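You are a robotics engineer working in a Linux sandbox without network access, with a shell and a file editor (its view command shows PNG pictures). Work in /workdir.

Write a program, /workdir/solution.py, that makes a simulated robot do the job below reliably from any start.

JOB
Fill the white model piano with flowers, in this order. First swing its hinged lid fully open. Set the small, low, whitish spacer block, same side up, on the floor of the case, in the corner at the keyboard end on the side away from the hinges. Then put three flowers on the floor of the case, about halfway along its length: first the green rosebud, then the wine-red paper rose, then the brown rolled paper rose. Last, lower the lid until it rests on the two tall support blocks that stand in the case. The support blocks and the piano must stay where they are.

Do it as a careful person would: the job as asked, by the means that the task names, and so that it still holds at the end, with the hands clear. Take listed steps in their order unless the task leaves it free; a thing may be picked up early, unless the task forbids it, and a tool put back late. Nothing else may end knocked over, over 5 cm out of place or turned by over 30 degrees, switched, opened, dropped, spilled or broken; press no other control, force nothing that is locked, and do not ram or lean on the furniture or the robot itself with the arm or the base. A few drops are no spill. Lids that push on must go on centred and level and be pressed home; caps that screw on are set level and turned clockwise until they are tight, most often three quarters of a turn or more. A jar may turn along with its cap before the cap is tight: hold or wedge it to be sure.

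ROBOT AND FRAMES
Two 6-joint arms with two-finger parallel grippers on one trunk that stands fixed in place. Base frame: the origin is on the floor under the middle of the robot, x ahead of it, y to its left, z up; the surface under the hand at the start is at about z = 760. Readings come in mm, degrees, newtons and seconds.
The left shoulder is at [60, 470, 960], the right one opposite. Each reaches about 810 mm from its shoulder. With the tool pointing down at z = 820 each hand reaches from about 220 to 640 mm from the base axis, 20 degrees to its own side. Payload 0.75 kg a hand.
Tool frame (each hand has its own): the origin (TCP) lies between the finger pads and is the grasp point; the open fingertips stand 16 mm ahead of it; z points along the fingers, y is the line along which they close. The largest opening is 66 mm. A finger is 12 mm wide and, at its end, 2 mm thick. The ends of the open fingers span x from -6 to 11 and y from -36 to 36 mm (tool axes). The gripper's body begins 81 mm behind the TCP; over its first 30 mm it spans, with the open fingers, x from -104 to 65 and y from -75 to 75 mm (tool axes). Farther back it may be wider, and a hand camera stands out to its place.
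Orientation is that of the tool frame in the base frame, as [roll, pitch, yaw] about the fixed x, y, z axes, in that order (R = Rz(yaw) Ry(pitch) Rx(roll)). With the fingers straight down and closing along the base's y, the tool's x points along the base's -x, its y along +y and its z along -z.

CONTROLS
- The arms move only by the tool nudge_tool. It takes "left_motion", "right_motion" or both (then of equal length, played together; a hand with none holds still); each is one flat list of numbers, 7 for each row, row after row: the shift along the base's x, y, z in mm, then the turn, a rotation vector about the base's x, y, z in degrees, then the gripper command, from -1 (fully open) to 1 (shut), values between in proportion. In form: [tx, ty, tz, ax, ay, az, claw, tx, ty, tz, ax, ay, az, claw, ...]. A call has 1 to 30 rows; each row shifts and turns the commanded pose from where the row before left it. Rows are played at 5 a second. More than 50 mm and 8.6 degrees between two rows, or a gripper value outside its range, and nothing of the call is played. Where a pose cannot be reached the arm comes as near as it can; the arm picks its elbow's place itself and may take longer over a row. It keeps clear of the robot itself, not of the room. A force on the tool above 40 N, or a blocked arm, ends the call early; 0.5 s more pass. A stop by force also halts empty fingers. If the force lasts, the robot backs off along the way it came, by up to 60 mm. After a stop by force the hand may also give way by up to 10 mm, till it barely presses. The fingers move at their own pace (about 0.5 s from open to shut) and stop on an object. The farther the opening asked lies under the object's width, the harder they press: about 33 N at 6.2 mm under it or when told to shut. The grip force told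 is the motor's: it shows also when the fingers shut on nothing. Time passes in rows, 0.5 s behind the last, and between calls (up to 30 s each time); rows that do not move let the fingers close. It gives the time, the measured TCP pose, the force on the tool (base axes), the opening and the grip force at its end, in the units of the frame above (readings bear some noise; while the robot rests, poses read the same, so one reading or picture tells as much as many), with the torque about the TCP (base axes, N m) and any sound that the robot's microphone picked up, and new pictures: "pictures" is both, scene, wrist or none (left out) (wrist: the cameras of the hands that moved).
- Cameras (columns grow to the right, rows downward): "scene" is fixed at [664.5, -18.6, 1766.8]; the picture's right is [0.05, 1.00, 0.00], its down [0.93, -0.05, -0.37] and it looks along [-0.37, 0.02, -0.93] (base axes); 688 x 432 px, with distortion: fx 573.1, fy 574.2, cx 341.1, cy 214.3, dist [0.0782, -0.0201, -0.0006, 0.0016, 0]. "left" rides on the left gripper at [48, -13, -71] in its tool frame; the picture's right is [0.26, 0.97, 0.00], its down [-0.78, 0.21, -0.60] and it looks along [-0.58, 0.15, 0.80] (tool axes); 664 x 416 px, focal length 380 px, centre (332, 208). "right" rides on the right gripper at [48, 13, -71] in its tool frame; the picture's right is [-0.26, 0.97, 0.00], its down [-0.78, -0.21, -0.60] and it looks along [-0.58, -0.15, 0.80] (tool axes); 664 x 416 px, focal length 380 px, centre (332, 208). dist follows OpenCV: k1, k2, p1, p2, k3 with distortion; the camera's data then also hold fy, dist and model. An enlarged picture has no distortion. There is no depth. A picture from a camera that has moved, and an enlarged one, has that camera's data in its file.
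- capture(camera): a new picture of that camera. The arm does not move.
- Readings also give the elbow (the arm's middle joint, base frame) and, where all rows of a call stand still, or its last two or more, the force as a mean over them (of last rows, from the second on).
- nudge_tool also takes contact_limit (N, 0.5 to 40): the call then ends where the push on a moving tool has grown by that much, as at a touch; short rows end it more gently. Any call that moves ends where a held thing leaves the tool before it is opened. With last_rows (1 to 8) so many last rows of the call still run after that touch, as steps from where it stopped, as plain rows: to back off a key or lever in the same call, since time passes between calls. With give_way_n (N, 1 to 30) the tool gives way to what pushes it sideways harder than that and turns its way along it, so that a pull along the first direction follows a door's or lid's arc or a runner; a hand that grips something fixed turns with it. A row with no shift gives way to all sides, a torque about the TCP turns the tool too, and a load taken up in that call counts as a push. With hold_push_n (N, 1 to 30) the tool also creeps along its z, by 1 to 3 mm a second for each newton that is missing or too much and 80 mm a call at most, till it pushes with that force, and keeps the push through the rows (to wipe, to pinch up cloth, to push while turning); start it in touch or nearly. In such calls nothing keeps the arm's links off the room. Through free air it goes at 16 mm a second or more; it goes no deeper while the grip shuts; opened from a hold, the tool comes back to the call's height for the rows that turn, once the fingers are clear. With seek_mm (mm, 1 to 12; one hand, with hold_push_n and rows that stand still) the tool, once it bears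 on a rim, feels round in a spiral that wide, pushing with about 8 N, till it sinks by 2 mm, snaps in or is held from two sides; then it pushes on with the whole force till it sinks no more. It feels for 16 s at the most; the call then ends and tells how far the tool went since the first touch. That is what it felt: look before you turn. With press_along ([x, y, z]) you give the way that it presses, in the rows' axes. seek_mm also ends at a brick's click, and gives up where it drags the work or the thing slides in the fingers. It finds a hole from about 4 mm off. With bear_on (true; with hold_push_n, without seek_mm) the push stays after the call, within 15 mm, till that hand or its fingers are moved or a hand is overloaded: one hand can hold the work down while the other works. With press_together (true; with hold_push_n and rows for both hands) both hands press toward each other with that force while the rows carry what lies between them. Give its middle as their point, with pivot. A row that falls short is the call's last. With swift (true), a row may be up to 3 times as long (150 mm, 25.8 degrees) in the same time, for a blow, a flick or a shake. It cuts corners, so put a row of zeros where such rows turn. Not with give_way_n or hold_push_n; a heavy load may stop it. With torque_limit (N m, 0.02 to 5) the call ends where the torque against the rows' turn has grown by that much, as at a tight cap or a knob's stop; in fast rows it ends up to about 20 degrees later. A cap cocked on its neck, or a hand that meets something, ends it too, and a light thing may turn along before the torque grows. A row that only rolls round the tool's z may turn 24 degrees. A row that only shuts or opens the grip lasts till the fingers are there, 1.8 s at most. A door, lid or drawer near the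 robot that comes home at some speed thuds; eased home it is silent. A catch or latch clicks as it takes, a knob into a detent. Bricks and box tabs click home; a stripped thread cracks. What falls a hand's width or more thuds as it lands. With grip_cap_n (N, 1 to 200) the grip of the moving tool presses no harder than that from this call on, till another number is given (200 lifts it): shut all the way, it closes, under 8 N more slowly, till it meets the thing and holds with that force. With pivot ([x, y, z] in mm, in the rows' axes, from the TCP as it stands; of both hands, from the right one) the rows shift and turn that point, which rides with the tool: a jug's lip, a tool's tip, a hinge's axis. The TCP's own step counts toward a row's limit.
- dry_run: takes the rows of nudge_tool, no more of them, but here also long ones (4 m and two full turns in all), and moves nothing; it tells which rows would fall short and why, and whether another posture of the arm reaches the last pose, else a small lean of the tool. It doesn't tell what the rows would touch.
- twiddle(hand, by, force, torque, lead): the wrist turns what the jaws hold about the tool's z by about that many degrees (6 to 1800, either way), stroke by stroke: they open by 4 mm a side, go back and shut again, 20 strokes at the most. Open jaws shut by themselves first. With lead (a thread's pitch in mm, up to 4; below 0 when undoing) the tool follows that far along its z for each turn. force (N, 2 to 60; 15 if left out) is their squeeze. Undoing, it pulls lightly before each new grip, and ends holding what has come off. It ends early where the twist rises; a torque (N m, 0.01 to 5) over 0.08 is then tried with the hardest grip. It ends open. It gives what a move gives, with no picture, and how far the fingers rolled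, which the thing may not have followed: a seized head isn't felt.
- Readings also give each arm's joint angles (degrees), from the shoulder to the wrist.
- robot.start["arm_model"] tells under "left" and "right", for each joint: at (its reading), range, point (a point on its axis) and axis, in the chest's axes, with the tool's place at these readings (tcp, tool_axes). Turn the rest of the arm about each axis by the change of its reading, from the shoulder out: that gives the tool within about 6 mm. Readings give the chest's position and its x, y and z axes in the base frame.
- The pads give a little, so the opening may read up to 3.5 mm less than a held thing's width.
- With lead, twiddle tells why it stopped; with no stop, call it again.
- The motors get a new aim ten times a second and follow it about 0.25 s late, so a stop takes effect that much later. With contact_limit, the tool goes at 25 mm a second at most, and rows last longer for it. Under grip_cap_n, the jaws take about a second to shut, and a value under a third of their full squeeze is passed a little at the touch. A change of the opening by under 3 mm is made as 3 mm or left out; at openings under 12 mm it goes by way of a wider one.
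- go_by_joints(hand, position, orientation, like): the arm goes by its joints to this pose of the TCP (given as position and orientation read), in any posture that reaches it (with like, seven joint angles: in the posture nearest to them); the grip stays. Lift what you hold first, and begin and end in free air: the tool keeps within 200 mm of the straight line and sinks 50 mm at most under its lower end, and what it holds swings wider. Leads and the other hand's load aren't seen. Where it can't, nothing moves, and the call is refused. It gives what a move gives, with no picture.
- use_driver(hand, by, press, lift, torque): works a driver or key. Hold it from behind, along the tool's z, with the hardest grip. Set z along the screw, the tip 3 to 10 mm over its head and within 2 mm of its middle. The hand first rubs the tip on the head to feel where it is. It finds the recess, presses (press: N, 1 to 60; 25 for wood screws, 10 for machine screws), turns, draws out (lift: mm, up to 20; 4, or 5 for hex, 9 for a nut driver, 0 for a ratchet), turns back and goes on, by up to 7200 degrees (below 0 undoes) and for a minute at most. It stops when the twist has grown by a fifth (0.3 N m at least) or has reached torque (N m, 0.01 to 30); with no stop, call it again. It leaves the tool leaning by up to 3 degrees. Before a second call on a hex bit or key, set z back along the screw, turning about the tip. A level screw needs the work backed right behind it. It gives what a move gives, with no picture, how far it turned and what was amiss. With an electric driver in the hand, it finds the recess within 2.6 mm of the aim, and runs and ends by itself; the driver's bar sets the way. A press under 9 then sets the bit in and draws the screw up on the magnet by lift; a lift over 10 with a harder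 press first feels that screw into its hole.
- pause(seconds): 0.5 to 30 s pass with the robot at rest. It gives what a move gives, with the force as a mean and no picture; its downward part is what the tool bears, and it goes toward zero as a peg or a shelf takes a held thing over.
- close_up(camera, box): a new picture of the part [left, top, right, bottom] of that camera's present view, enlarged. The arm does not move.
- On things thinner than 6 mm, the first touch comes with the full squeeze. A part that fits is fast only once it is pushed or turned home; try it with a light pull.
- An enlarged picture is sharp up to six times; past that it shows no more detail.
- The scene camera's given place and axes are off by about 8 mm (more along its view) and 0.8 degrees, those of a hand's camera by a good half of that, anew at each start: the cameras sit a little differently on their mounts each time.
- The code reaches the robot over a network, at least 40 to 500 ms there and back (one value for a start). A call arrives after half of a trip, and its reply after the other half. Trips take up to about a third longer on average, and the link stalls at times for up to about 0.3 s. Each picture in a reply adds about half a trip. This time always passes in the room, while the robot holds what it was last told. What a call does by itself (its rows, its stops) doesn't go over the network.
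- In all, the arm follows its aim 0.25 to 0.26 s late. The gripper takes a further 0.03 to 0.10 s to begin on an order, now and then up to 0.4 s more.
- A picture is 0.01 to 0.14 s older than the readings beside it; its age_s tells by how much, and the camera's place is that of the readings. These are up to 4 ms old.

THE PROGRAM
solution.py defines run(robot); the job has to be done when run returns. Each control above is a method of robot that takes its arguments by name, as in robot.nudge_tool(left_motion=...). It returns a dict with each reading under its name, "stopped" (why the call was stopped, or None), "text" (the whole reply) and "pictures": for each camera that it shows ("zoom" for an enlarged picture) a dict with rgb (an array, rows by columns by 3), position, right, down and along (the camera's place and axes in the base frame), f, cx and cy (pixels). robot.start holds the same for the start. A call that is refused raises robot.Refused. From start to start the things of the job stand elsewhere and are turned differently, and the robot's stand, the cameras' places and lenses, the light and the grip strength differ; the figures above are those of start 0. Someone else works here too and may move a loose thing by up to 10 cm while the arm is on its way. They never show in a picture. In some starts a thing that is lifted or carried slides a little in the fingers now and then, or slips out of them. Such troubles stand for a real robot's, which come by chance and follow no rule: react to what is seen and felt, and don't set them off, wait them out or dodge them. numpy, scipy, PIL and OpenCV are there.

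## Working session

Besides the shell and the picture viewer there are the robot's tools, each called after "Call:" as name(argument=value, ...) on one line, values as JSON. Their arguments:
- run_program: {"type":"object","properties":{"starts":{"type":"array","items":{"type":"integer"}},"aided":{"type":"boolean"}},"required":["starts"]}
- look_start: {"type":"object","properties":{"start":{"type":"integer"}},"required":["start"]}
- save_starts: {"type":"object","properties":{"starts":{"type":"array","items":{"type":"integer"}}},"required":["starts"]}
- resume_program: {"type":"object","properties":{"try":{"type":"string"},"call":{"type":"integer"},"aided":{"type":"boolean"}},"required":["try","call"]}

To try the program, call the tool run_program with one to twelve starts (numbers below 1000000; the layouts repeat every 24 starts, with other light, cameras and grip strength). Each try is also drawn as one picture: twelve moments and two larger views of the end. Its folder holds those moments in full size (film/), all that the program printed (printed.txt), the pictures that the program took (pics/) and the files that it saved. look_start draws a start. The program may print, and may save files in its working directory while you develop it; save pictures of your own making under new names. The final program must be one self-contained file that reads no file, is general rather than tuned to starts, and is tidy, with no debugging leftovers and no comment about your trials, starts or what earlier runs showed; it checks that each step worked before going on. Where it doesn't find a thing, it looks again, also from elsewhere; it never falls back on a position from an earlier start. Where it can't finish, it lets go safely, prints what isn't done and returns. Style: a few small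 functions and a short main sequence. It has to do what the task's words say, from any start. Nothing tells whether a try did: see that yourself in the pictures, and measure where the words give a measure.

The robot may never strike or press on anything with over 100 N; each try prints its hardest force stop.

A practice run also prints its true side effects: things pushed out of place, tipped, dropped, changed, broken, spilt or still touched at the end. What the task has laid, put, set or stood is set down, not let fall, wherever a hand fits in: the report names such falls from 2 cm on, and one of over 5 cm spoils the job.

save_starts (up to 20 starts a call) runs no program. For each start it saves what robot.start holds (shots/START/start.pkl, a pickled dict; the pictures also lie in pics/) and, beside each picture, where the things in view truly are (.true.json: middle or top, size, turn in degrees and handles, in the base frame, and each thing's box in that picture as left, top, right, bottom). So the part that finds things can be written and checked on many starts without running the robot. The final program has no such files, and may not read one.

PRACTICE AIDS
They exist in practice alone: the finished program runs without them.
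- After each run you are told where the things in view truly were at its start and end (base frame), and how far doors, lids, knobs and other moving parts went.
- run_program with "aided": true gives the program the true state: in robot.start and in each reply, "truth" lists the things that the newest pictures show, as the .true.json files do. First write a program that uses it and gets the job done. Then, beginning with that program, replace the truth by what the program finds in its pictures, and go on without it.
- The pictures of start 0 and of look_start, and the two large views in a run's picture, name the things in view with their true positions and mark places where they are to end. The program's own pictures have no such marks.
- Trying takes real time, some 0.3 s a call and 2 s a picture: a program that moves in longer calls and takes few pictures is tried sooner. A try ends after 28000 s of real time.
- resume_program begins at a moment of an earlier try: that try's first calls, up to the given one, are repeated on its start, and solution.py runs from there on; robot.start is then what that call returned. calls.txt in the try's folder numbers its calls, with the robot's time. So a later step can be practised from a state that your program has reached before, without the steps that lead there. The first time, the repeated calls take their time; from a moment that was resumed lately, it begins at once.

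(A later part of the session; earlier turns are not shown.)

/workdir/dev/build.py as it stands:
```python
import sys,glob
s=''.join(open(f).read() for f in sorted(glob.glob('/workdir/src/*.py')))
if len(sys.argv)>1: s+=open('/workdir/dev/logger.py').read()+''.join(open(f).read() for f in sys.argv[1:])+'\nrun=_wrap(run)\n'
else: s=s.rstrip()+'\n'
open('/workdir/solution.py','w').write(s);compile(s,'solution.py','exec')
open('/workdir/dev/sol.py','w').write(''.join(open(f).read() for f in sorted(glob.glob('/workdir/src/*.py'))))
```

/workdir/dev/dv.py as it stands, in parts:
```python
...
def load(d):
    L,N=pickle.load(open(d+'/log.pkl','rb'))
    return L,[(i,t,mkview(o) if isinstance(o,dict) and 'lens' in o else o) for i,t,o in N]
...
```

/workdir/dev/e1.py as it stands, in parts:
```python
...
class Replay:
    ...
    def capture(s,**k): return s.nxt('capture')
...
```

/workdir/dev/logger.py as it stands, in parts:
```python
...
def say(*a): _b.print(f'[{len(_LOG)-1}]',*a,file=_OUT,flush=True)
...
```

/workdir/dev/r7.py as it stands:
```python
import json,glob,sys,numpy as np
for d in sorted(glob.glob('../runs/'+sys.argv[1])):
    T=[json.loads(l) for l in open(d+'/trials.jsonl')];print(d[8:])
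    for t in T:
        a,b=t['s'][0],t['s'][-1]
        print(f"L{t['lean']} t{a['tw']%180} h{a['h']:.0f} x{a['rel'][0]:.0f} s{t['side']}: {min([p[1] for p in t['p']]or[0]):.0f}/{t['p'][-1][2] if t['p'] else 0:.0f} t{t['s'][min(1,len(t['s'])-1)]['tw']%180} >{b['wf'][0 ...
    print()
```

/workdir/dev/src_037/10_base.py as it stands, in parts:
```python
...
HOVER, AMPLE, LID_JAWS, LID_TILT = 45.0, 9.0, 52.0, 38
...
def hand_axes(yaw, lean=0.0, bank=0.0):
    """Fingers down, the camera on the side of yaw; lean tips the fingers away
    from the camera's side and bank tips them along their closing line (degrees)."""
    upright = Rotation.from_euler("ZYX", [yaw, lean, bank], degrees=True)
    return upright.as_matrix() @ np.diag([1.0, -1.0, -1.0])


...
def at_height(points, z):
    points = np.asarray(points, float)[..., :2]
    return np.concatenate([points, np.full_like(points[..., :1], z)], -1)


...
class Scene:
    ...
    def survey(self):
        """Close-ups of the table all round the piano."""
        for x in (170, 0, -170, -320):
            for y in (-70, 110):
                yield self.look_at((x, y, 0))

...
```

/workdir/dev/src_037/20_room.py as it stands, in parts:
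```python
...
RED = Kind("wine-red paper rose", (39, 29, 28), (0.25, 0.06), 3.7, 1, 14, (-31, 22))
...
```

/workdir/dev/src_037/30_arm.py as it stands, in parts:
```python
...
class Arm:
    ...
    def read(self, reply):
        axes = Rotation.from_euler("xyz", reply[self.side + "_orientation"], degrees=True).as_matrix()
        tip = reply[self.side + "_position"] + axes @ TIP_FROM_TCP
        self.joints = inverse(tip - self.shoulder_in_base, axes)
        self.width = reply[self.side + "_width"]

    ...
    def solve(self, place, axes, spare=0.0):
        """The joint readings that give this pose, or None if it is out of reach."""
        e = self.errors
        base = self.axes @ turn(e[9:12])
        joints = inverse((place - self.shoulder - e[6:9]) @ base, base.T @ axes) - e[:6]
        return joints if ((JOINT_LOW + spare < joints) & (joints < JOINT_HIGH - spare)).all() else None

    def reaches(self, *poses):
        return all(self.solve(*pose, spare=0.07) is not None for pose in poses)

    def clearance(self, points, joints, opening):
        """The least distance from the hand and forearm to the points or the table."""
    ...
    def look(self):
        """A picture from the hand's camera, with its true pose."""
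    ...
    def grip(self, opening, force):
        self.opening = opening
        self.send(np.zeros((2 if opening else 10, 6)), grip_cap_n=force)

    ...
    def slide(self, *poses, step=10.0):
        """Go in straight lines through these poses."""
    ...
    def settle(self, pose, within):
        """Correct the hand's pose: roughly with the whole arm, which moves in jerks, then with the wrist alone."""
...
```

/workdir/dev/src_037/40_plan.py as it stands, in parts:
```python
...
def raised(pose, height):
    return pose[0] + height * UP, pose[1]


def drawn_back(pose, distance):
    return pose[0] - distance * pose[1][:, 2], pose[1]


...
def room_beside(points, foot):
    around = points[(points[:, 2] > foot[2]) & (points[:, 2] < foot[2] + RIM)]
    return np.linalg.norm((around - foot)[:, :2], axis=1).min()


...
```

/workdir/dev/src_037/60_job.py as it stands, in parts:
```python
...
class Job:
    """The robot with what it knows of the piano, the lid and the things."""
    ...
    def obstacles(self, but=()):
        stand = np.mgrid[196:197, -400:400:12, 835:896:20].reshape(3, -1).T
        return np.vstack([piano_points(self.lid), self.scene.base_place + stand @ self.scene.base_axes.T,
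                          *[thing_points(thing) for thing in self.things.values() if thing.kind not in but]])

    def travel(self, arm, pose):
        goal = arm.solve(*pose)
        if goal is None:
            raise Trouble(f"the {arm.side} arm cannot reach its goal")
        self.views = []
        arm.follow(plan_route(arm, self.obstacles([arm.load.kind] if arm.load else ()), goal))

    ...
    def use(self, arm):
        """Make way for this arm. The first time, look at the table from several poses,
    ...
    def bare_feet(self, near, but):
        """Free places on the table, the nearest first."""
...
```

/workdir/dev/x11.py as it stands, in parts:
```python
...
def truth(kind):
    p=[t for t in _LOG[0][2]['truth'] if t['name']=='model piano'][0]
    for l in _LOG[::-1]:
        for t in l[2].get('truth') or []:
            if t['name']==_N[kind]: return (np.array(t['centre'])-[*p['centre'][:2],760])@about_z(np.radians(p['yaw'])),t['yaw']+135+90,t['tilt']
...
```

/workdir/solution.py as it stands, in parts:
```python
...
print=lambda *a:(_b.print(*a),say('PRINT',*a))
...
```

```bash
cd /workdir
cat > dev/x12.py <<'E'
import numpy as np,json
def edge(r):
    g=r['pictures']['right']['rgb'][395:410].astype(float).mean((0,2));g=np.convolve(g,np.ones(3)/3,'same');d=np.gradient(g)
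    return int(np.argmin(d[330:640])+330-np.argmax(d[100:310])-100)
def run(robot):
    rng=np.random.default_rng(0);F=open('trials.jsonl','w')
    for n in range(16):
        cap=[1,1,2,4][n%4];w0=rng.uniform(42,45)
        r=robot.nudge_tool(right_motion=([0]*6+[1-w0/33])*4,pictures='wrist');a=(r['right_width'],edge(r))
        r=robot.nudge_tool(right_motion=[0]*5+[.1*(-1)**n,1],grip_cap_n=cap);t0=r['time']
        E=[edge(robot.capture(camera='right')) for i in range(22)]
        r=robot.pause(seconds=.5);b=(r['right_width'],E[-1])
        W=[round(b[0]+(e-b[1])*(a[0]-b[0])/(a[1]-b[1]),1) for e in E]
        print(json.dumps([cap,a[0],round((r['time']-t0-.5)/23,2),W,r['right_grasp_force']]),file=F,flush=True)
E
cp dev/x12.py solution.py; cat > dev/r8.py <<'E'
import json,glob,sys
for l in open(glob.glob('../runs/'+sys.argv[1])[0]+'/trials.jsonl'):
    c,w,dt,W,f=json.loads(l)
    while len(W)>2 and abs(W[-2]-W[-1])<.35 and abs(W[-3]-W[-1])<.35: W.pop(-2)
    print('c',c,w,dt,*[x for x in W if x<33],'F',f)
E
```

```text
(no output)
```

Call:
resume_program(try="031_start37", call=39)

```text
start 37: the program ran to its end; ended at 207 s after 400 calls; force stops 0; side effects: rose wine broken; rose wine is still touched; picture: runs/038_start37/film.png
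truly, at the start (base frame, mm): piano lid middle [499.0, -68.0, 873.0], turned to 11.9 degrees (shut 12.0, open 96.0); low spacer block middle [434.0, -204.0, 768.0], turned -72.0 degrees; piano case front corner top [415.0, -68.0, 835.0], turned -135.0 degrees; green rosebud middle [330.0, -89.0, 773.0], turned 175.0 degrees; piano case top [513.0, -57.0, 835.0], turned -135.0 degrees; wine-red paper rose middle [380.0, -134.0, 774.0], turned 150.0 degrees; rolled paper rose middle [484.0, 109.0, 768.0], turned -99.0 degrees; tall support block middle [530.0, -124.0, 853.0], turned -135.0 degrees; model piano middle [488.0, -78.0, 808.0], turned -135.0 degrees
truly, at the end (base frame, mm): piano lid middle [499.0, -68.0, 873.0], turned to 11.9 degrees (shut 12.0, open 96.0); low spacer block middle [434.0, -204.0, 768.0], turned -72.0 degrees; green rosebud middle [330.0, -89.0, 773.0], turned 175.0 degrees; piano case top [513.0, -57.0, 835.0], turned -135.0 degrees; wine-red paper rose middle [371.0, -174.0, 774.0], turned 140.0 degrees; rolled paper rose middle [484.0, 109.0, 768.0], turned -99.0 degrees; model piano middle [488.0, -78.0, 808.0], turned -135.0 degrees; sanding block middle [530.0, -361.0, 775.0], turned -45.0 degrees; wooden craft stick middle [682.0, -110.0, 761.0], turned -49.0 degrees
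truly, parts that move: piano lid turns from 12 (shut) to 96 (open) degrees: 11.9 at the start, 11.9 to 11.9 on the way, 11.9 at the end
```

```bash
cd /workdir/dev && python3 r8.py '038*'
```

```text
c 1 45.1 0.22 23.8 24.5 25.8 26.4 26.4 F 0.6
c 1 42.5 0.21 -10.7 -2.0 3.1 3.9 3.9 3.9 4.6 9.0 7.5 11.9 13.3 17.7 19.9 21.4 22.1 20.6 20.6 19.9 19.9 F 3.7
c 2 42.0 0.21 6.2 8.2 11.6 12.3 12.9 15.0 15.6 18.3 18.3 19.0 20.4 20.4 19.0 19.0 19.0 19.0 19.0 19.0 19.0 19.0 19.0 19.7 F 3.1
c 4 41.5 0.21 3.7 6.4 8.4 9.7 10.4 11.8 13.8 13.8 17.8 17.8 19.2 18.5 19.2 19.2 19.2 19.2 19.2 18.5 18.5 19.2 19.2 F 3.6
c 1 44.2 0.21 -15.5 -6.8 2.0 9.9 15.5 17.9 17.1 21.9 18.7 21.1 21.1 F 2.0
c 1 45.1 0.21 13.7 15.2 16.0 16.7 17.5 17.5 17.5 17.5 17.5 18.2 17.5 17.5 17.5 17.5 17.5 17.5 17.5 17.5 17.5 17.5 17.5 19.7 F 2.1
c 2 43.9 0.21 8.5 8.5 11.3 15.2 15.2 18.0 20.9 19.0 20.0 20.0 20.0 19.0 19.0 F 3.9
c 4 43.9 0.21 -34.9 -23.5 -12.1 -0.7 2.4 5.5 7.6 10.7 11.7 16.9 16.9 22.1 19.0 19.0 19.0 19.0 20.0 19.0 19.0 F 3.4
c 1 43.9 0.21 -0.1 4.2 9.5 10.6 13.8 13.8 19.2 21.3 20.3 21.3 20.3 20.3 20.3 19.2 19.2 F 3.1
c 1 45.1 0.21 -9.7 -5.8 -3.2 -1.9 -1.9 -1.9 -0.6 -0.6 -0.6 4.6 8.6 12.5 13.8 12.5 17.7 20.3 21.6 20.3 19.0 19.0 F 3.9
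c 2 43.9 0.21 -1.7 5.3 9.7 13.2 13.2 16.7 19.3 19.3 20.2 20.2 F 2.5
c 4 42.0 0.21 10.5 11.2 13.1 15.1 19.0 17.7 19.0 20.4 19.7 20.4 20.4 19.7 19.7 F 2.6
c 1 44.6 0.21 -0.2 1.6 8.7 15.7 19.9 22.2 22.8 22.8 22.8 23.4 23.4 22.8 23.4 23.4 22.8 22.8 22.8 22.8 22.8 23.4 22.8 22.8 F 1.0
c 1 42.0 0.21 20.8 21.3 22.8 22.3 21.8 21.8 21.8 21.8 21.8 22.3 22.3 F 1.1
c 2 44.4 0.21 5.9 8.8 8.8 8.8 13.6 15.6 19.4 17.5 19.4 21.3 20.4 19.4 19.4 F 2.3
c 4 42.5 0.23 7.5 9.9 12.4 17.3 16.4 17.3 18.9 18.9 19.7 19.7 19.7 19.7 19.7 18.9 19.7 19.7 F 2.6
```

```bash
cd /workdir/dev && cat > r8.py <<'E'
import json,glob,sys,cv2,numpy as np
d=glob.glob('../runs/'+sys.argv[1])[0];T=[json.loads(l) for l in open(d+'/trials.jsonl')]
P=sorted(glob.glob(d+'/pics/*right.png'))[-23*len(T):]
def edge(p):
    g=cv2.GaussianBlur(cv2.imread(p)[255:285].astype(np.float32).mean(2),(0,0),1.2);d=np.gradient(g,axis=1)
    return np.median(np.argmin(d[:,340:620],1)+340-np.argmax(d[:,150:310],1)-150)
E=np.reshape([edge(p) for p in P],(-1,23));wf=[t[3][-1] for t in T]
c=np.polyfit(np.r_[E[:,-1],E[:,0]],np.r_[wf,[t[1] for t in T]],1);print(c,np.std(np.polyval(c,E[:,-1])-wf))
for t,e in zip(T,E):
    W=list(np.polyval(c,e[1:]).round(1))
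    while len(W)>2 and abs(W[-2]-W[-1])<.35 and abs(W[-3]-W[-1])<.35: W.pop(-2)
    print('c',t[0],t[1],'|',*W,'F',t[4])
E
python3 r8.py '038*'
```

```text
[0.13450007 3.06071978] 0.7719389387758533
c 1 45.1 | 25.8 25.4 25.0 24.8 F 0.6
c 1 42.5 | 28.9 26.7 25.3 25.1 24.8 24.8 24.8 23.6 23.7 22.9 22.4 21.2 20.7 20.5 20.0 20.3 20.5 F 3.7
c 2 42.0 | 24.2 23.6 22.7 22.4 21.8 21.4 21.2 20.3 20.3 20.1 19.7 19.9 20.1 F 3.1
c 4 41.5 | 24.2 23.5 23.0 22.7 22.4 21.9 21.1 21.2 20.3 20.3 19.6 19.9 F 3.6
c 1 44.2 | 39.8 27.9 26.0 23.9 23.2 22.4 22.1 21.2 21.2 F 2.0
c 1 45.1 | 23.6 23.2 23.0 22.7 22.7 22.7 22.7 22.7 22.7 22.7 22.7 22.7 22.7 22.7 22.7 22.7 22.7 22.7 22.7 22.7 22.7 22.2 F 2.1
c 2 43.9 | 21.8 21.8 21.3 20.5 20.3 19.9 19.7 F 3.9
c 4 43.9 | 39.7 27.8 25.8 23.7 23.0 22.4 22.1 21.5 21.2 20.3 20.3 19.4 19.7 F 3.4
c 1 43.9 | 23.5 22.7 21.8 21.4 20.9 20.9 19.9 19.5 19.7 19.5 19.7 19.9 F 3.1
c 1 45.1 | 23.6 23.2 23.0 22.7 22.7 22.7 22.7 22.7 22.7 21.8 21.5 21.2 20.5 20.6 19.9 19.7 F 3.9
c 2 43.9 | 25.5 23.8 22.9 22.2 22.0 21.2 20.8 20.5 F 2.5
c 4 42.0 | 23.0 22.8 22.2 21.8 20.9 20.9 20.6 20.3 F 2.6
c 1 44.6 | 29.1 28.3 26.2 24.2 23.2 22.7 22.4 F 1.0
c 1 42.0 | 23.2 22.7 22.5 F 1.1
c 2 44.4 | 23.0 22.4 22.4 22.3 21.5 21.2 20.3 20.5 20.1 20.1 F 2.3
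c 4 42.5 | 23.2 22.6 22.0 21.1 21.1 20.5 20.2 F 2.6
```

```bash
cd /workdir
python3 - <<'E'
s=open('dev/x11.py').read()
s=s[:s.index('def run')]+'''def run(robot):
    j=Job(robot);j.survey();a=j.main;j.use(a);kind=RED
    M=[35,90][int(robot.start['right_position'][0]*10)%2]
    rng=np.random.default_rng(int(robot.start['right_position'][0]*10));F=open('trials.jsonl','w')
    feet=list(islice(j.bare_feet(np.array([150,-10,0]),RED),100));pts=j.obstacles([RED])
    home=max(feet,key=lambda f:min(room_beside(pts,f),55)-.1*np.linalg.norm(f-(150,-10,0)));j.things.pop(kind,0)
    wf=lambda:[a.width,_LOG[-1][2]['right_grasp_force'],_LOG[-1][2]['time']]
    for n in range(21):
      try:
        c,yaw,tilt=truth(kind);foot=at_height(c,0)
        for i in range(600):
            lean=int(rng.choice([-25,0,15,30,30]));tw=(M*rng.choice([-1,1]) if i<300 else rng.choice([-35,35,0,90]))+rng.uniform(-9,9);off=rng.uniform(-2.5,2.5);h=rng.uniform(3,5);cap=1
            mid=0 if lean>0 else 180 if lean else 90
            hy=(yaw+tw-mid+90)%180+mid-90;ax=hand_axes(hy,lean)
            pose=c+ax[:,2]*(c[2]-h)/-ax[2,2]+off*at_height(ax[:,0],0)/np.cos(np.radians(lean))**2,ax
            if a.reaches(pose,drawn_back(pose,HOVER),raised(pose,40)) and a.clearance(pts,a.solve(*pose),52)>4: break
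        else: say('stuck');break
        a.opening=52;j.travel(a,drawn_back(pose,HOVER))
        a.look()
        if np.linalg.norm(truth(kind)[0]-c)>2: continue
        a.settle(drawn_back(pose,28),3);a.slide(drawn_back(pose,1),step=6);a.settle(pose,1.5)
        def state():
            p,ax=a.pose();c,y,t=truth(kind);return dict(rel=((c-p)@ax).round(1).tolist(),h=round(p[2],1),tw=round((np.degrees(np.arctan2(ax[0,1],-ax[1,1]))-y+90)%180-90),tilt=t,wf=wf())
        T=dict(n=n,lean=lean,cap=cap,side=int(np.cos(np.radians(hy-yaw))>0),s=[state()],res='held',p=[])
        try:
            a.grip(0,cap);T['p'].append([0]+wf());T['s']+=[state()]
            a.slide(raised(pose,20),step=7);T['s'].append(state());T['p'].append([0]+wf())
            ax2=hand_axes(rng.uniform(-20,20)+(0 if abs((hy+180)%360-180)<90 else 180),lean);p2=at_height(home,c[2])-ax2@np.array(T['s'][-1]['rel']),ax2
            if not a.reaches(p2,raised(p2,40)): p2=pose
            j.travel(a,raised(p2,20));T['s'].append(state());T['p'].append([0]+wf())
            a.slide(raised(p2,max(1,3-p2[0][2])),step=4);T['p'].append([0]+wf())
        except Trouble as t: T['res']=str(t)[30:90]
        _b.print(_json.dumps(T),file=F,flush=True)
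        a.grip(52,1);a.slide(raised(a.pose(),35))
      except Trouble as t: say('R',n,t)
'''
open('dev/x14.py','w').write(s)
open('dev/r7.py','w').write('''import json,glob,sys,numpy as np
for d in sorted(glob.glob('../runs/'+sys.argv[1])):
    T=[json.loads(l) for l in open(d+'/trials.jsonl')];print(d[8:],end=' ')
    for t in T:
        a,b=t['s'][0],t['s'][min(1,len(t['s'])-1)]
        print(f"{abs(a['tw'])}>{abs(b['tw'])}:{min([p[1] for p in t['p']]or[0]):.0f}/{np.mean([p[2] for p in t['p'][1:]]or[0]):.1f}"+('' if t['res']=='held' else 'LOST'),end=' ')
    print()
''')
E
python3 dev/build.py dev/x14.py; cd dev; python3 -c "
import pickle,glob
for s in (53,61,37,42,66,41,28,67,71,59,56):
    L=pickle.load(open(f'../runs/037_start{s}/log.pkl','rb'))[0];print(s,int(L[0][2]['right_position'][0]*10)%2,end='; ')
L=pickle.load(open(f'../runs/036_start29/log.pkl','rb'))[0];print(29,int(L[0][2]['right_position'][0]*10)%2)"
```

```text
53 1; 61 0; 37 0; 42 1; 66 0; 41 0; 28 1; 67 0; 71 1; 59 0; 56 0; 29 1
```

```bash
cd /workdir; ls; ls dev; cat dev/x14.py; wc -l src/*.py
```

```text
dev
pics
runs
shots
solution.py
src
start0
view
__pycache__
build.py
c1.py
c2.py
c3.py
c4.py
c5.py
d1.py
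d2.py
d3.py
dv.py
e1.py
e2.py
ed.py
g1.py
kin.py
lay.py
lib.py
logger.py
m2.sh
mock.py
mont.py
p1.py
p2.py
p3.py
p4.py
r1.py
r2.py
r3.py
r4.py
r5.py
r6.py
r7.py
r8.py
show.sh
sol.py
src_015
src_023
src_037
t1.py
t2.py
t3.py
t4.py
t5.py
t6.py
t7.py
t8.py
t9.py
trace.py
truev.py
truth.py
v1.py
v2.py
x1.py
x10.py
x11.py
x12.py
x13.py
x14.py
x2.py
x3.py
x4.py
x5.py
x6.py
x7.py
x8.py
x9.py

import json as _json
_N={SPACER:'low spacer block',BUD:'green rosebud',RED:'wine-red paper rose',ROLLED:'rolled paper rose'}
def truth(kind):
    p=[t for t in _LOG[0][2]['truth'] if t['name']=='model piano'][0]
    for l in _LOG[::-1]:
        for t in l[2].get('truth') or []:
            if t['name']==_N[kind]: return (np.array(t['centre'])-[*p['centre'][:2],760])@about_z(np.radians(p['yaw'])),t['yaw']+135+90,t['tilt']
def run(robot):
    j=Job(robot);j.survey();a=j.main;j.use(a);kind=RED
    M=[35,90][int(robot.start['right_position'][0]*10)%2]
    rng=np.random.default_rng(int(robot.start['right_position'][0]*10));F=open('trials.jsonl','w')
    feet=list(islice(j.bare_feet(np.array([150,-10,0]),RED),100));pts=j.obstacles([RED])
    home=max(feet,key=lambda f:min(room_beside(pts,f),55)-.1*np.linalg.norm(f-(150,-10,0)));j.things.pop(kind,0)
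    wf=lambda:[a.width,_LOG[-1][2]['right_grasp_force'],_LOG[-1][2]['time']]
    for n in range(21):
      try:
        c,yaw,tilt=truth(kind);foot=at_height(c,0)
        for i in range(600):
            lean=int(rng.choice([-25,0,15,30,30]));tw=(M*rng.choice([-1,1]) if i<300 else rng.choice([-35,35,0,90]))+rng.uniform(-9,9);off=rng.uniform(-2.5,2.5);h=rng.uniform(3,5);cap=1
            mid=0 if lean>0 else 180 if lean else 90
            hy=(yaw+tw-mid+90)%180+mid-90;ax=hand_axes(hy,lean)
            pose=c+ax[:,2]*(c[2]-h)/-ax[2,2]+off*at_height(ax[:,0],0)/np.cos(np.radians(lean))**2,ax
            if a.reaches(pose,drawn_back(pose,HOVER),raised(pose,40)) and a.clearance(pts,a.solve(*pose),52)>4: break
        else: say('stuck');break
        a.opening=52;j.travel(a,drawn_back(pose,HOVER))
        a.look()
        if np.linalg.norm(truth(kind)[0]-c)>2: continue
        a.settle(drawn_back(pose,28),3);a.slide(drawn_back(pose,1),step=6);a.settle(pose,1.5)
        def state():
            p,ax=a.pose();c,y,t=truth(kind);return dict(rel=((c-p)@ax).round(1).tolist(),h=round(p[2],1),tw=round((np.degrees(np.arctan2(ax[0,1],-ax[1,1]))-y+90)%180-90),tilt=t,wf=wf())
        T=dict(n=n,lean=lean,cap=cap,side=int(np.cos(np.radians(hy-yaw))>0),s=[state()],res='held',p=[])
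        try:
            a.grip(0,cap);T['p'].append([0]+wf());T['s']+=[state()]
            a.slide(raised(pose,20),step=7);T['s'].append(state());T['p'].append([0]+wf())
            ax2=hand_axes(rng.uniform(-20,20)+(0 if abs((hy+180)%360-180)<90 else 180),lean);p2=at_height(home,c[2])-ax2@np.array(T['s'][-1]['rel']),ax2
            if not a.reaches(p2,raised(p2,40)): p2=pose
            j.travel(a,raised(p2,20));T['s'].append(state());T['p'].append([0]+wf())
            a.slide(raised(p2,max(1,3-p2[0][2])),step=4);T['p'].append([0]+wf())
        except Trouble as t: T['res']=str(t)[30:90]
        _b.print(_json.dumps(T),file=F,flush=True)
        a.grip(52,1);a.slide(raised(a.pose(),35))
      except Trouble as t: say('R',n,t)
  367 src/10_base.py
   66 src/20_room.py
  113 src/25_sight.py
  226 src/30_arm.py
  148 src/40_plan.py
  337 src/60_job.py
 1257 total
```

Call:
run_program(starts=[61,37,66,41,53,29,42,28], aided=true)

```text
start 61: the program ran to its end; ended at 739 s after 259 calls; force stops 0; side effects: rose wine broken; picture: runs/039_start61/film.png
truly, at the start (base frame, mm): piano lid middle [499.0, -68.0, 873.0], turned to 11.9 degrees (shut 12.0, open 96.0); low spacer block middle [434.0, -204.0, 768.0], turned -72.0 degrees; piano case front corner top [415.0, -68.0, 835.0], turned -135.0 degrees; green rosebud middle [330.0, -89.0, 773.0], turned 175.0 degrees; piano case top [513.0, -57.0, 835.0], turned -135.0 degrees; wine-red paper rose middle [380.0, -134.0, 774.0], turned 150.0 degrees; rolled paper rose middle [484.0, 109.0, 768.0], turned -99.0 degrees; model piano middle [488.0, -78.0, 808.0], turned -135.0 degrees; tall support block middle [530.0, -124.0, 853.0], turned -135.0 degrees
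truly, at the end (base frame, mm): piano lid middle [499.0, -68.0, 873.0], turned to 11.9 degrees (shut 12.0, open 96.0); low spacer block middle [434.0, -204.0, 768.0], turned -72.0 degrees; green rosebud middle [330.0, -89.0, 773.0], turned 175.0 degrees; piano case top [513.0, -57.0, 835.0], turned -135.0 degrees; wine-red paper rose middle [363.0, -181.0, 774.0], turned -92.0 degrees; rolled paper rose middle [484.0, 109.0, 768.0], turned -99.0 degrees; model piano middle [488.0, -78.0, 808.0], turned -135.0 degrees; sanding block middle [530.0, -361.0, 775.0], turned -45.0 degrees; wooden craft stick middle [682.0, -109.0, 761.0], turned -49.0 degrees; large wooden heart middle [741.0, -261.0, 761.0], turned -130.0 degrees
truly, parts that move: piano lid turns from 12 (shut) to 96 (open) degrees: 11.9 at the start, 11.9 to 11.9 on the way, 11.9 at the end

start 37: the program ran to its end; ended at 40 s after 22 calls; force stops 0; side effects: none; picture: runs/039_start37/film.png
truly, at the start (base frame, mm): piano lid middle [499.0, -68.0, 873.0], turned to 11.9 degrees (shut 12.0, open 96.0); low spacer block middle [434.0, -204.0, 768.0], turned -72.0 degrees; piano case front corner top [415.0, -68.0, 835.0], turned -135.0 degrees; green rosebud middle [330.0, -89.0, 773.0], turned 175.0 degrees; piano case top [513.0, -57.0, 835.0], turned -135.0 degrees; wine-red paper rose middle [380.0, -134.0, 774.0], turned 150.0 degrees; rolled paper rose middle [484.0, 109.0, 768.0], turned -99.0 degrees; tall support block middle [530.0, -124.0, 853.0], turned -135.0 degrees; model piano middle [488.0, -78.0, 808.0], turned -135.0 degrees
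truly, at the end (base frame, mm): piano lid middle [499.0, -68.0, 873.0], turned to 11.9 degrees (shut 12.0, open 96.0); low spacer block middle [434.0, -204.0, 768.0], turned -72.0 degrees; green rosebud middle [330.0, -89.0, 773.0], turned 175.0 degrees; piano case top [513.0, -57.0, 835.0], turned -135.0 degrees; wine-red paper rose middle [454.0, -115.0, 774.0], turned 154.0 degrees; rolled paper rose middle [484.0, 109.0, 768.0], turned -99.0 degrees; model piano middle [488.0, -78.0, 808.0], turned -135.0 degrees; sanding block middle [530.0, -361.0, 775.0], turned -45.0 degrees; wooden craft stick middle [682.0, -110.0, 761.0], turned -49.0 degrees; large wooden heart middle [741.0, -261.0, 761.0], turned -130.0 degrees
truly, parts that move: piano lid turns from 12 (shut) to 96 (open) degrees: 11.9 at the start, 11.9 to 11.9 on the way, 11.9 at the end

start 66: the program ran to its end; ended at 554 s after 245 calls; force stops 0; side effects: rose wine broken; picture: runs/039_start66/film.png
truly, at the start (base frame, mm): piano lid middle [499.0, -68.0, 873.0], turned to 11.9 degrees (shut 12.0, open 96.0); low spacer block middle [444.0, -185.0, 768.0], turned 27.0 degrees; piano case front corner top [415.0, -68.0, 835.0], turned -135.0 degrees; green rosebud middle [311.0, -24.0, 773.0], turned -125.0 degrees; piano case top [513.0, -57.0, 835.0], turned -135.0 degrees; wine-red paper rose middle [359.0, -154.0, 774.0], turned 131.0 degrees; rolled paper rose middle [503.0, 159.0, 768.0], turned -149.0 degrees; tall support block middle [530.0, -124.0, 853.0], turned -135.0 degrees; model piano middle [488.0, -78.0, 808.0], turned -135.0 degrees; sanding block middle [530.0, -361.0, 775.0], turned -45.0 degrees
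truly, at the end (base frame, mm): piano lid middle [501.0, -66.0, 872.0], turned to 11.8 degrees (shut 12.0, open 96.0); low spacer block middle [444.0, -185.0, 768.0], turned 27.0 degrees; piano case front corner top [417.0, -65.0, 835.0], turned -135.0 degrees; green rosebud middle [311.0, -24.0, 773.0], turned -125.0 degrees; piano case top [515.0, -54.0, 835.0], turned -135.0 degrees; wine-red paper rose middle [360.0, -192.0, 774.0], turned -70.0 degrees; rolled paper rose middle [503.0, 159.0, 768.0], turned -149.0 degrees; model piano middle [490.0, -75.0, 808.0], turned -135.0 degrees; sanding block middle [530.0, -361.0, 775.0], turned -45.0 degrees; wooden craft stick middle [682.0, -110.0, 761.0], turned -49.0 degrees; large wooden heart middle [741.0, -261.0, 761.0], turned -130.0 degrees; art brush middle [682.0, -407.0, 765.0], turned -45.0 degrees; art brush middle [701.0, -387.0, 765.0], turned -45.0 degrees; sponge middle [647.0, -484.0, 776.0]; art brush middle [721.0, -368.0, 765.0], turned -45.0 degrees
truly, parts that move: piano lid turns from 12 (shut) to 96 (open) degrees: 11.9 at the start, 11.4 to 11.9 on the way, 11.8 at the end

start 41: the program ran to its end; ended at 625 s after 243 calls; force stops 0; side effects: none; picture: runs/039_start41/film.png
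truly, at the start (base frame, mm): piano lid middle [499.0, -68.0, 873.0], turned to 11.9 degrees (shut 12.0, open 96.0); low spacer block middle [454.0, -206.0, 768.0], turned 153.0 degrees; piano case front corner top [415.0, -68.0, 835.0], turned -135.0 degrees; green rosebud middle [351.0, -127.0, 773.0], turned -127.0 degrees; piano case top [513.0, -57.0, 835.0], turned -135.0 degrees; wine-red paper rose middle [402.0, -163.0, 774.0], turned 76.0 degrees; rolled paper rose middle [438.0, 85.0, 768.0], turned -179.0 degrees; tall support block middle [530.0, -124.0, 853.0], turned -135.0 degrees; model piano middle [488.0, -78.0, 808.0], turned -135.0 degrees
truly, at the end (base frame, mm): piano lid middle [499.0, -68.0, 873.0], turned to 11.9 degrees (shut 12.0, open 96.0); low spacer block middle [454.0, -206.0, 768.0], turned 153.0 degrees; piano case front corner top [415.0, -68.0, 835.0], turned -135.0 degrees; green rosebud middle [351.0, -127.0, 773.0], turned -127.0 degrees; piano case top [513.0, -57.0, 835.0], turned -135.0 degrees; wine-red paper rose middle [380.0, -185.0, 774.0], turned 65.0 degrees; rolled paper rose middle [438.0, 85.0, 768.0], turned -179.0 degrees; model piano middle [488.0, -78.0, 808.0], turned -135.0 degrees; sanding block middle [530.0, -361.0, 775.0], turned -45.0 degrees; wooden craft stick middle [682.0, -110.0, 761.0], turned -49.0 degrees; large wooden heart middle [741.0, -261.0, 761.0], turned -130.0 degrees; art brush middle [682.0, -407.0, 765.0], turned -45.0 degrees; art brush middle [701.0, -387.0, 765.0], turned -45.0 degrees; sponge middle [647.0, -484.0, 776.0]; art brush middle [721.0, -368.0, 765.0], turned -45.0 degrees
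truly, parts that move: piano lid turns from 12 (shut) to 96 (open) degrees: 11.9 at the start, 11.9 to 11.9 on the way, 11.9 at the end

start 53: the program ran to its end; ended at 614 s after 253 calls; force stops 0; side effects: none; picture: runs/039_start53/film.png
truly, at the start (base frame, mm): piano lid middle [534.0, -33.0, 873.0], turned to 11.9 degrees (shut 12.0, open 96.0); low spacer block middle [485.0, -165.0, 768.0], turned 101.0 degrees; piano case front corner top [450.0, -32.0, 835.0], turned -135.0 degrees; green rosebud middle [368.0, -47.0, 773.0], turned 15.0 degrees; piano case top [549.0, -22.0, 835.0], turned -135.0 degrees; wine-red paper rose middle [441.0, -124.0, 774.0], turned 103.0 degrees; rolled paper rose middle [578.0, 168.0, 768.0], turned 41.0 degrees; tall support block middle [566.0, -88.0, 853.0], turned -135.0 degrees; model piano middle [523.0, -42.0, 808.0], turned -135.0 degrees
truly, at the end (base frame, mm): piano lid middle [534.0, -33.0, 873.0], turned to 11.9 degrees (shut 12.0, open 96.0); low spacer block middle [485.0, -165.0, 768.0], turned 101.0 degrees; green rosebud middle [368.0, -47.0, 773.0], turned 15.0 degrees; piano case top [549.0, -22.0, 835.0], turned -135.0 degrees; wine-red paper rose middle [417.0, -97.0, 774.0], turned -14.0 degrees; rolled paper rose middle [578.0, 168.0, 768.0], turned 41.0 degrees; model piano middle [523.0, -42.0, 808.0], turned -135.0 degrees; sanding block middle [566.0, -325.0, 775.0], turned -45.0 degrees; wooden craft stick middle [718.0, -74.0, 761.0], turned -49.0 degrees; large wooden heart middle [777.0, -225.0, 761.0], turned -130.0 degrees; art brush middle [717.0, -372.0, 765.0], turned -45.0 degrees; art brush middle [737.0, -352.0, 765.0], turned -45.0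 degrees; art brush middle [757.0, -332.0, 765.0], turned -45.0 degrees; sponge middle [682.0, -449.0, 776.0]; glass mixing mat middle [835.0, 39.0, 762.0], turned -135.0 degrees
truly, parts that move: piano lid turns from 12 (shut) to 96 (open) degrees: 11.9 at the start, 11.9 to 11.9 on the way, 11.9 at the end

start 29: the program ran to its end; ended at 623 s after 251 calls; force stops 0; side effects: rose wine broken; picture: runs/039_start29/film.png
truly, at the start (base frame, mm): piano lid middle [534.0, -33.0, 873.0], turned to 11.9 degrees (shut 12.0, open 96.0); low spacer block middle [485.0, -165.0, 768.0], turned 101.0 degrees; piano case front corner top [450.0, -32.0, 835.0], turned -135.0 degrees; green rosebud middle [368.0, -47.0, 773.0], turned 15.0 degrees; piano case top [549.0, -22.0, 835.0], turned -135.0 degrees; wine-red paper rose middle [441.0, -124.0, 774.0], turned 103.0 degrees; rolled paper rose middle [578.0, 168.0, 768.0], turned 41.0 degrees; tall support block middle [480.0, -3.0, 853.0], turned -135.0 degrees; tall support block middle [566.0, -88.0, 853.0], turned -135.0 degrees; model piano middle [523.0, -42.0, 808.0], turned -135.0 degrees
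truly, at the end (base frame, mm): piano lid middle [534.0, -33.0, 873.0], turned to 11.9 degrees (shut 12.0, open 96.0); low spacer block middle [485.0, -165.0, 768.0], turned 101.0 degrees; green rosebud middle [368.0, -47.0, 773.0], turned 15.0 degrees; piano case top [549.0, -22.0, 835.0], turned -135.0 degrees; wine-red paper rose middle [427.0, -117.0, 774.0], turned 175.0 degrees; rolled paper rose middle [578.0, 168.0, 768.0], turned 41.0 degrees; tall support block middle [480.0, -3.0, 853.0], turned -135.0 degrees; model piano middle [523.0, -42.0, 808.0], turned -135.0 degrees; tall support block middle [566.0, -88.0, 853.0], turned -135.0 degrees; sanding block middle [566.0, -325.0, 775.0], turned -45.0 degrees; wooden craft stick middle [718.0, -74.0, 761.0], turned -49.0 degrees; large wooden heart middle [777.0, -225.0, 761.0], turned -130.0 degrees; art brush middle [717.0, -372.0, 765.0], turned -45.0 degrees; art brush middle [737.0, -352.0, 765.0], turned -45.0 degrees; art brush middle [757.0, -332.0, 765.0], turned -45.0 degrees; sponge middle [682.0, -449.0, 776.0]
truly, parts that move: piano lid turns from 12 (shut) to 96 (open) degrees: 11.9 at the start, 11.9 to 11.9 on the way, 11.9 at the end

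start 42: the program ran to its end; ended at 591 s after 257 calls; force stops 0; side effects: rose wine broken; picture: runs/039_start42/film.png
truly, at the start (base frame, mm): piano lid middle [499.0, -68.0, 873.0], turned to 11.9 degrees (shut 12.0, open 96.0); low spacer block middle [444.0, -185.0, 768.0], turned 27.0 degrees; green rosebud middle [311.0, -24.0, 773.0], turned -125.0 degrees; piano case top [513.0, -57.0, 835.0], turned -135.0 degrees; wine-red paper rose middle [359.0, -154.0, 774.0], turned 131.0 degrees; rolled paper rose middle [503.0, 159.0, 768.0], turned -149.0 degrees; tall support block middle [445.0, -38.0, 853.0], turned -135.0 degrees; tall support block middle [530.0, -124.0, 853.0], turned -135.0 degrees; model piano middle [488.0, -78.0, 808.0], turned -135.0 degrees
truly, at the end (base frame, mm): piano lid middle [499.0, -68.0, 873.0], turned to 11.9 degrees (shut 12.0, open 96.0); low spacer block middle [444.0, -187.0, 768.0], turned 28.0 degrees; piano case front corner top [415.0, -68.0, 835.0], turned -135.0 degrees; green rosebud middle [311.0, -24.0, 773.0], turned -125.0 degrees; piano case top [513.0, -57.0, 835.0], turned -135.0 degrees; wine-red paper rose middle [407.0, -153.0, 772.0], turned -135.0 degrees; rolled paper rose middle [503.0, 159.0, 768.0], turned -149.0 degrees; model piano middle [488.0, -78.0, 808.0], turned -135.0 degrees; tall support block middle [445.0, -38.0, 853.0], turned -135.0 degrees; sanding block middle [530.0, -361.0, 775.0], turned -45.0 degrees; wooden craft stick middle [682.0, -109.0, 761.0], turned -49.0 degrees; large wooden heart middle [741.0, -261.0, 761.0], turned -130.0 degrees; art brush middle [682.0, -407.0, 765.0], turned -45.0 degrees; art brush middle [702.0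, -387.0, 765.0], turned -45.0 degrees; art brush middle [721.0, -368.0, 765.0], turned -45.0 degrees; sponge middle [647.0, -484.0, 776.0]
truly, parts that move: piano lid turns from 12 (shut) to 96 (open) degrees: 11.9 at the start, 11.9 to 11.9 on the way, 11.9 at the end

start 28: the program ran to its end; ended at 599 s after 265 calls; force stops 0; side effects: rose wine broken; picture: runs/039_start28/film.png
truly, at the start (base frame, mm): piano lid middle [499.0, -68.0, 873.0], turned to 11.9 degrees (shut 12.0, open 96.0); low spacer block middle [452.0, -214.0, 768.0], turned -113.0 degrees; green rosebud middle [337.0, -132.0, 773.0], turned 62.0 degrees; piano case top [513.0, -57.0, 835.0], turned -135.0 degrees; wine-red paper rose middle [417.0, -167.0, 774.0], turned 135.0 degrees; rolled paper rose middle [591.0, 191.0, 768.0], turned -53.0 degrees; tall support block middle [445.0, -38.0, 853.0], turned -135.0 degrees; tall support block middle [530.0, -124.0, 853.0], turned -135.0 degrees; model piano middle [488.0, -78.0, 808.0], turned -135.0 degrees; sanding block middle [530.0, -361.0, 775.0], turned -45.0 degrees
truly, at the end (base frame, mm): piano lid middle [499.0, -68.0, 873.0], turned to 11.9 degrees (shut 12.0, open 96.0); low spacer block middle [452.0, -214.0, 768.0], turned -113.0 degrees; green rosebud middle [337.0, -132.0, 773.0], turned 62.0 degrees; piano case top [513.0, -57.0, 835.0], turned -135.0 degrees; wine-red paper rose middle [387.0, -163.0, 774.0], turned -20.0 degrees; rolled paper rose middle [591.0, 191.0, 768.0], turned -53.0 degrees; model piano middle [488.0, -78.0, 808.0], turned -135.0 degrees; tall support block middle [445.0, -38.0, 853.0], turned -135.0 degrees; sanding block middle [530.0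, -361.0, 775.0], turned -45.0 degrees; wooden craft stick middle [682.0, -110.0, 761.0], turned -49.0 degrees
truly, parts that move: piano lid turns from 12 (shut) to 96 (open) degrees: 11.9 at the start, 11.9 to 11.9 on the way, 11.9 at the end
```

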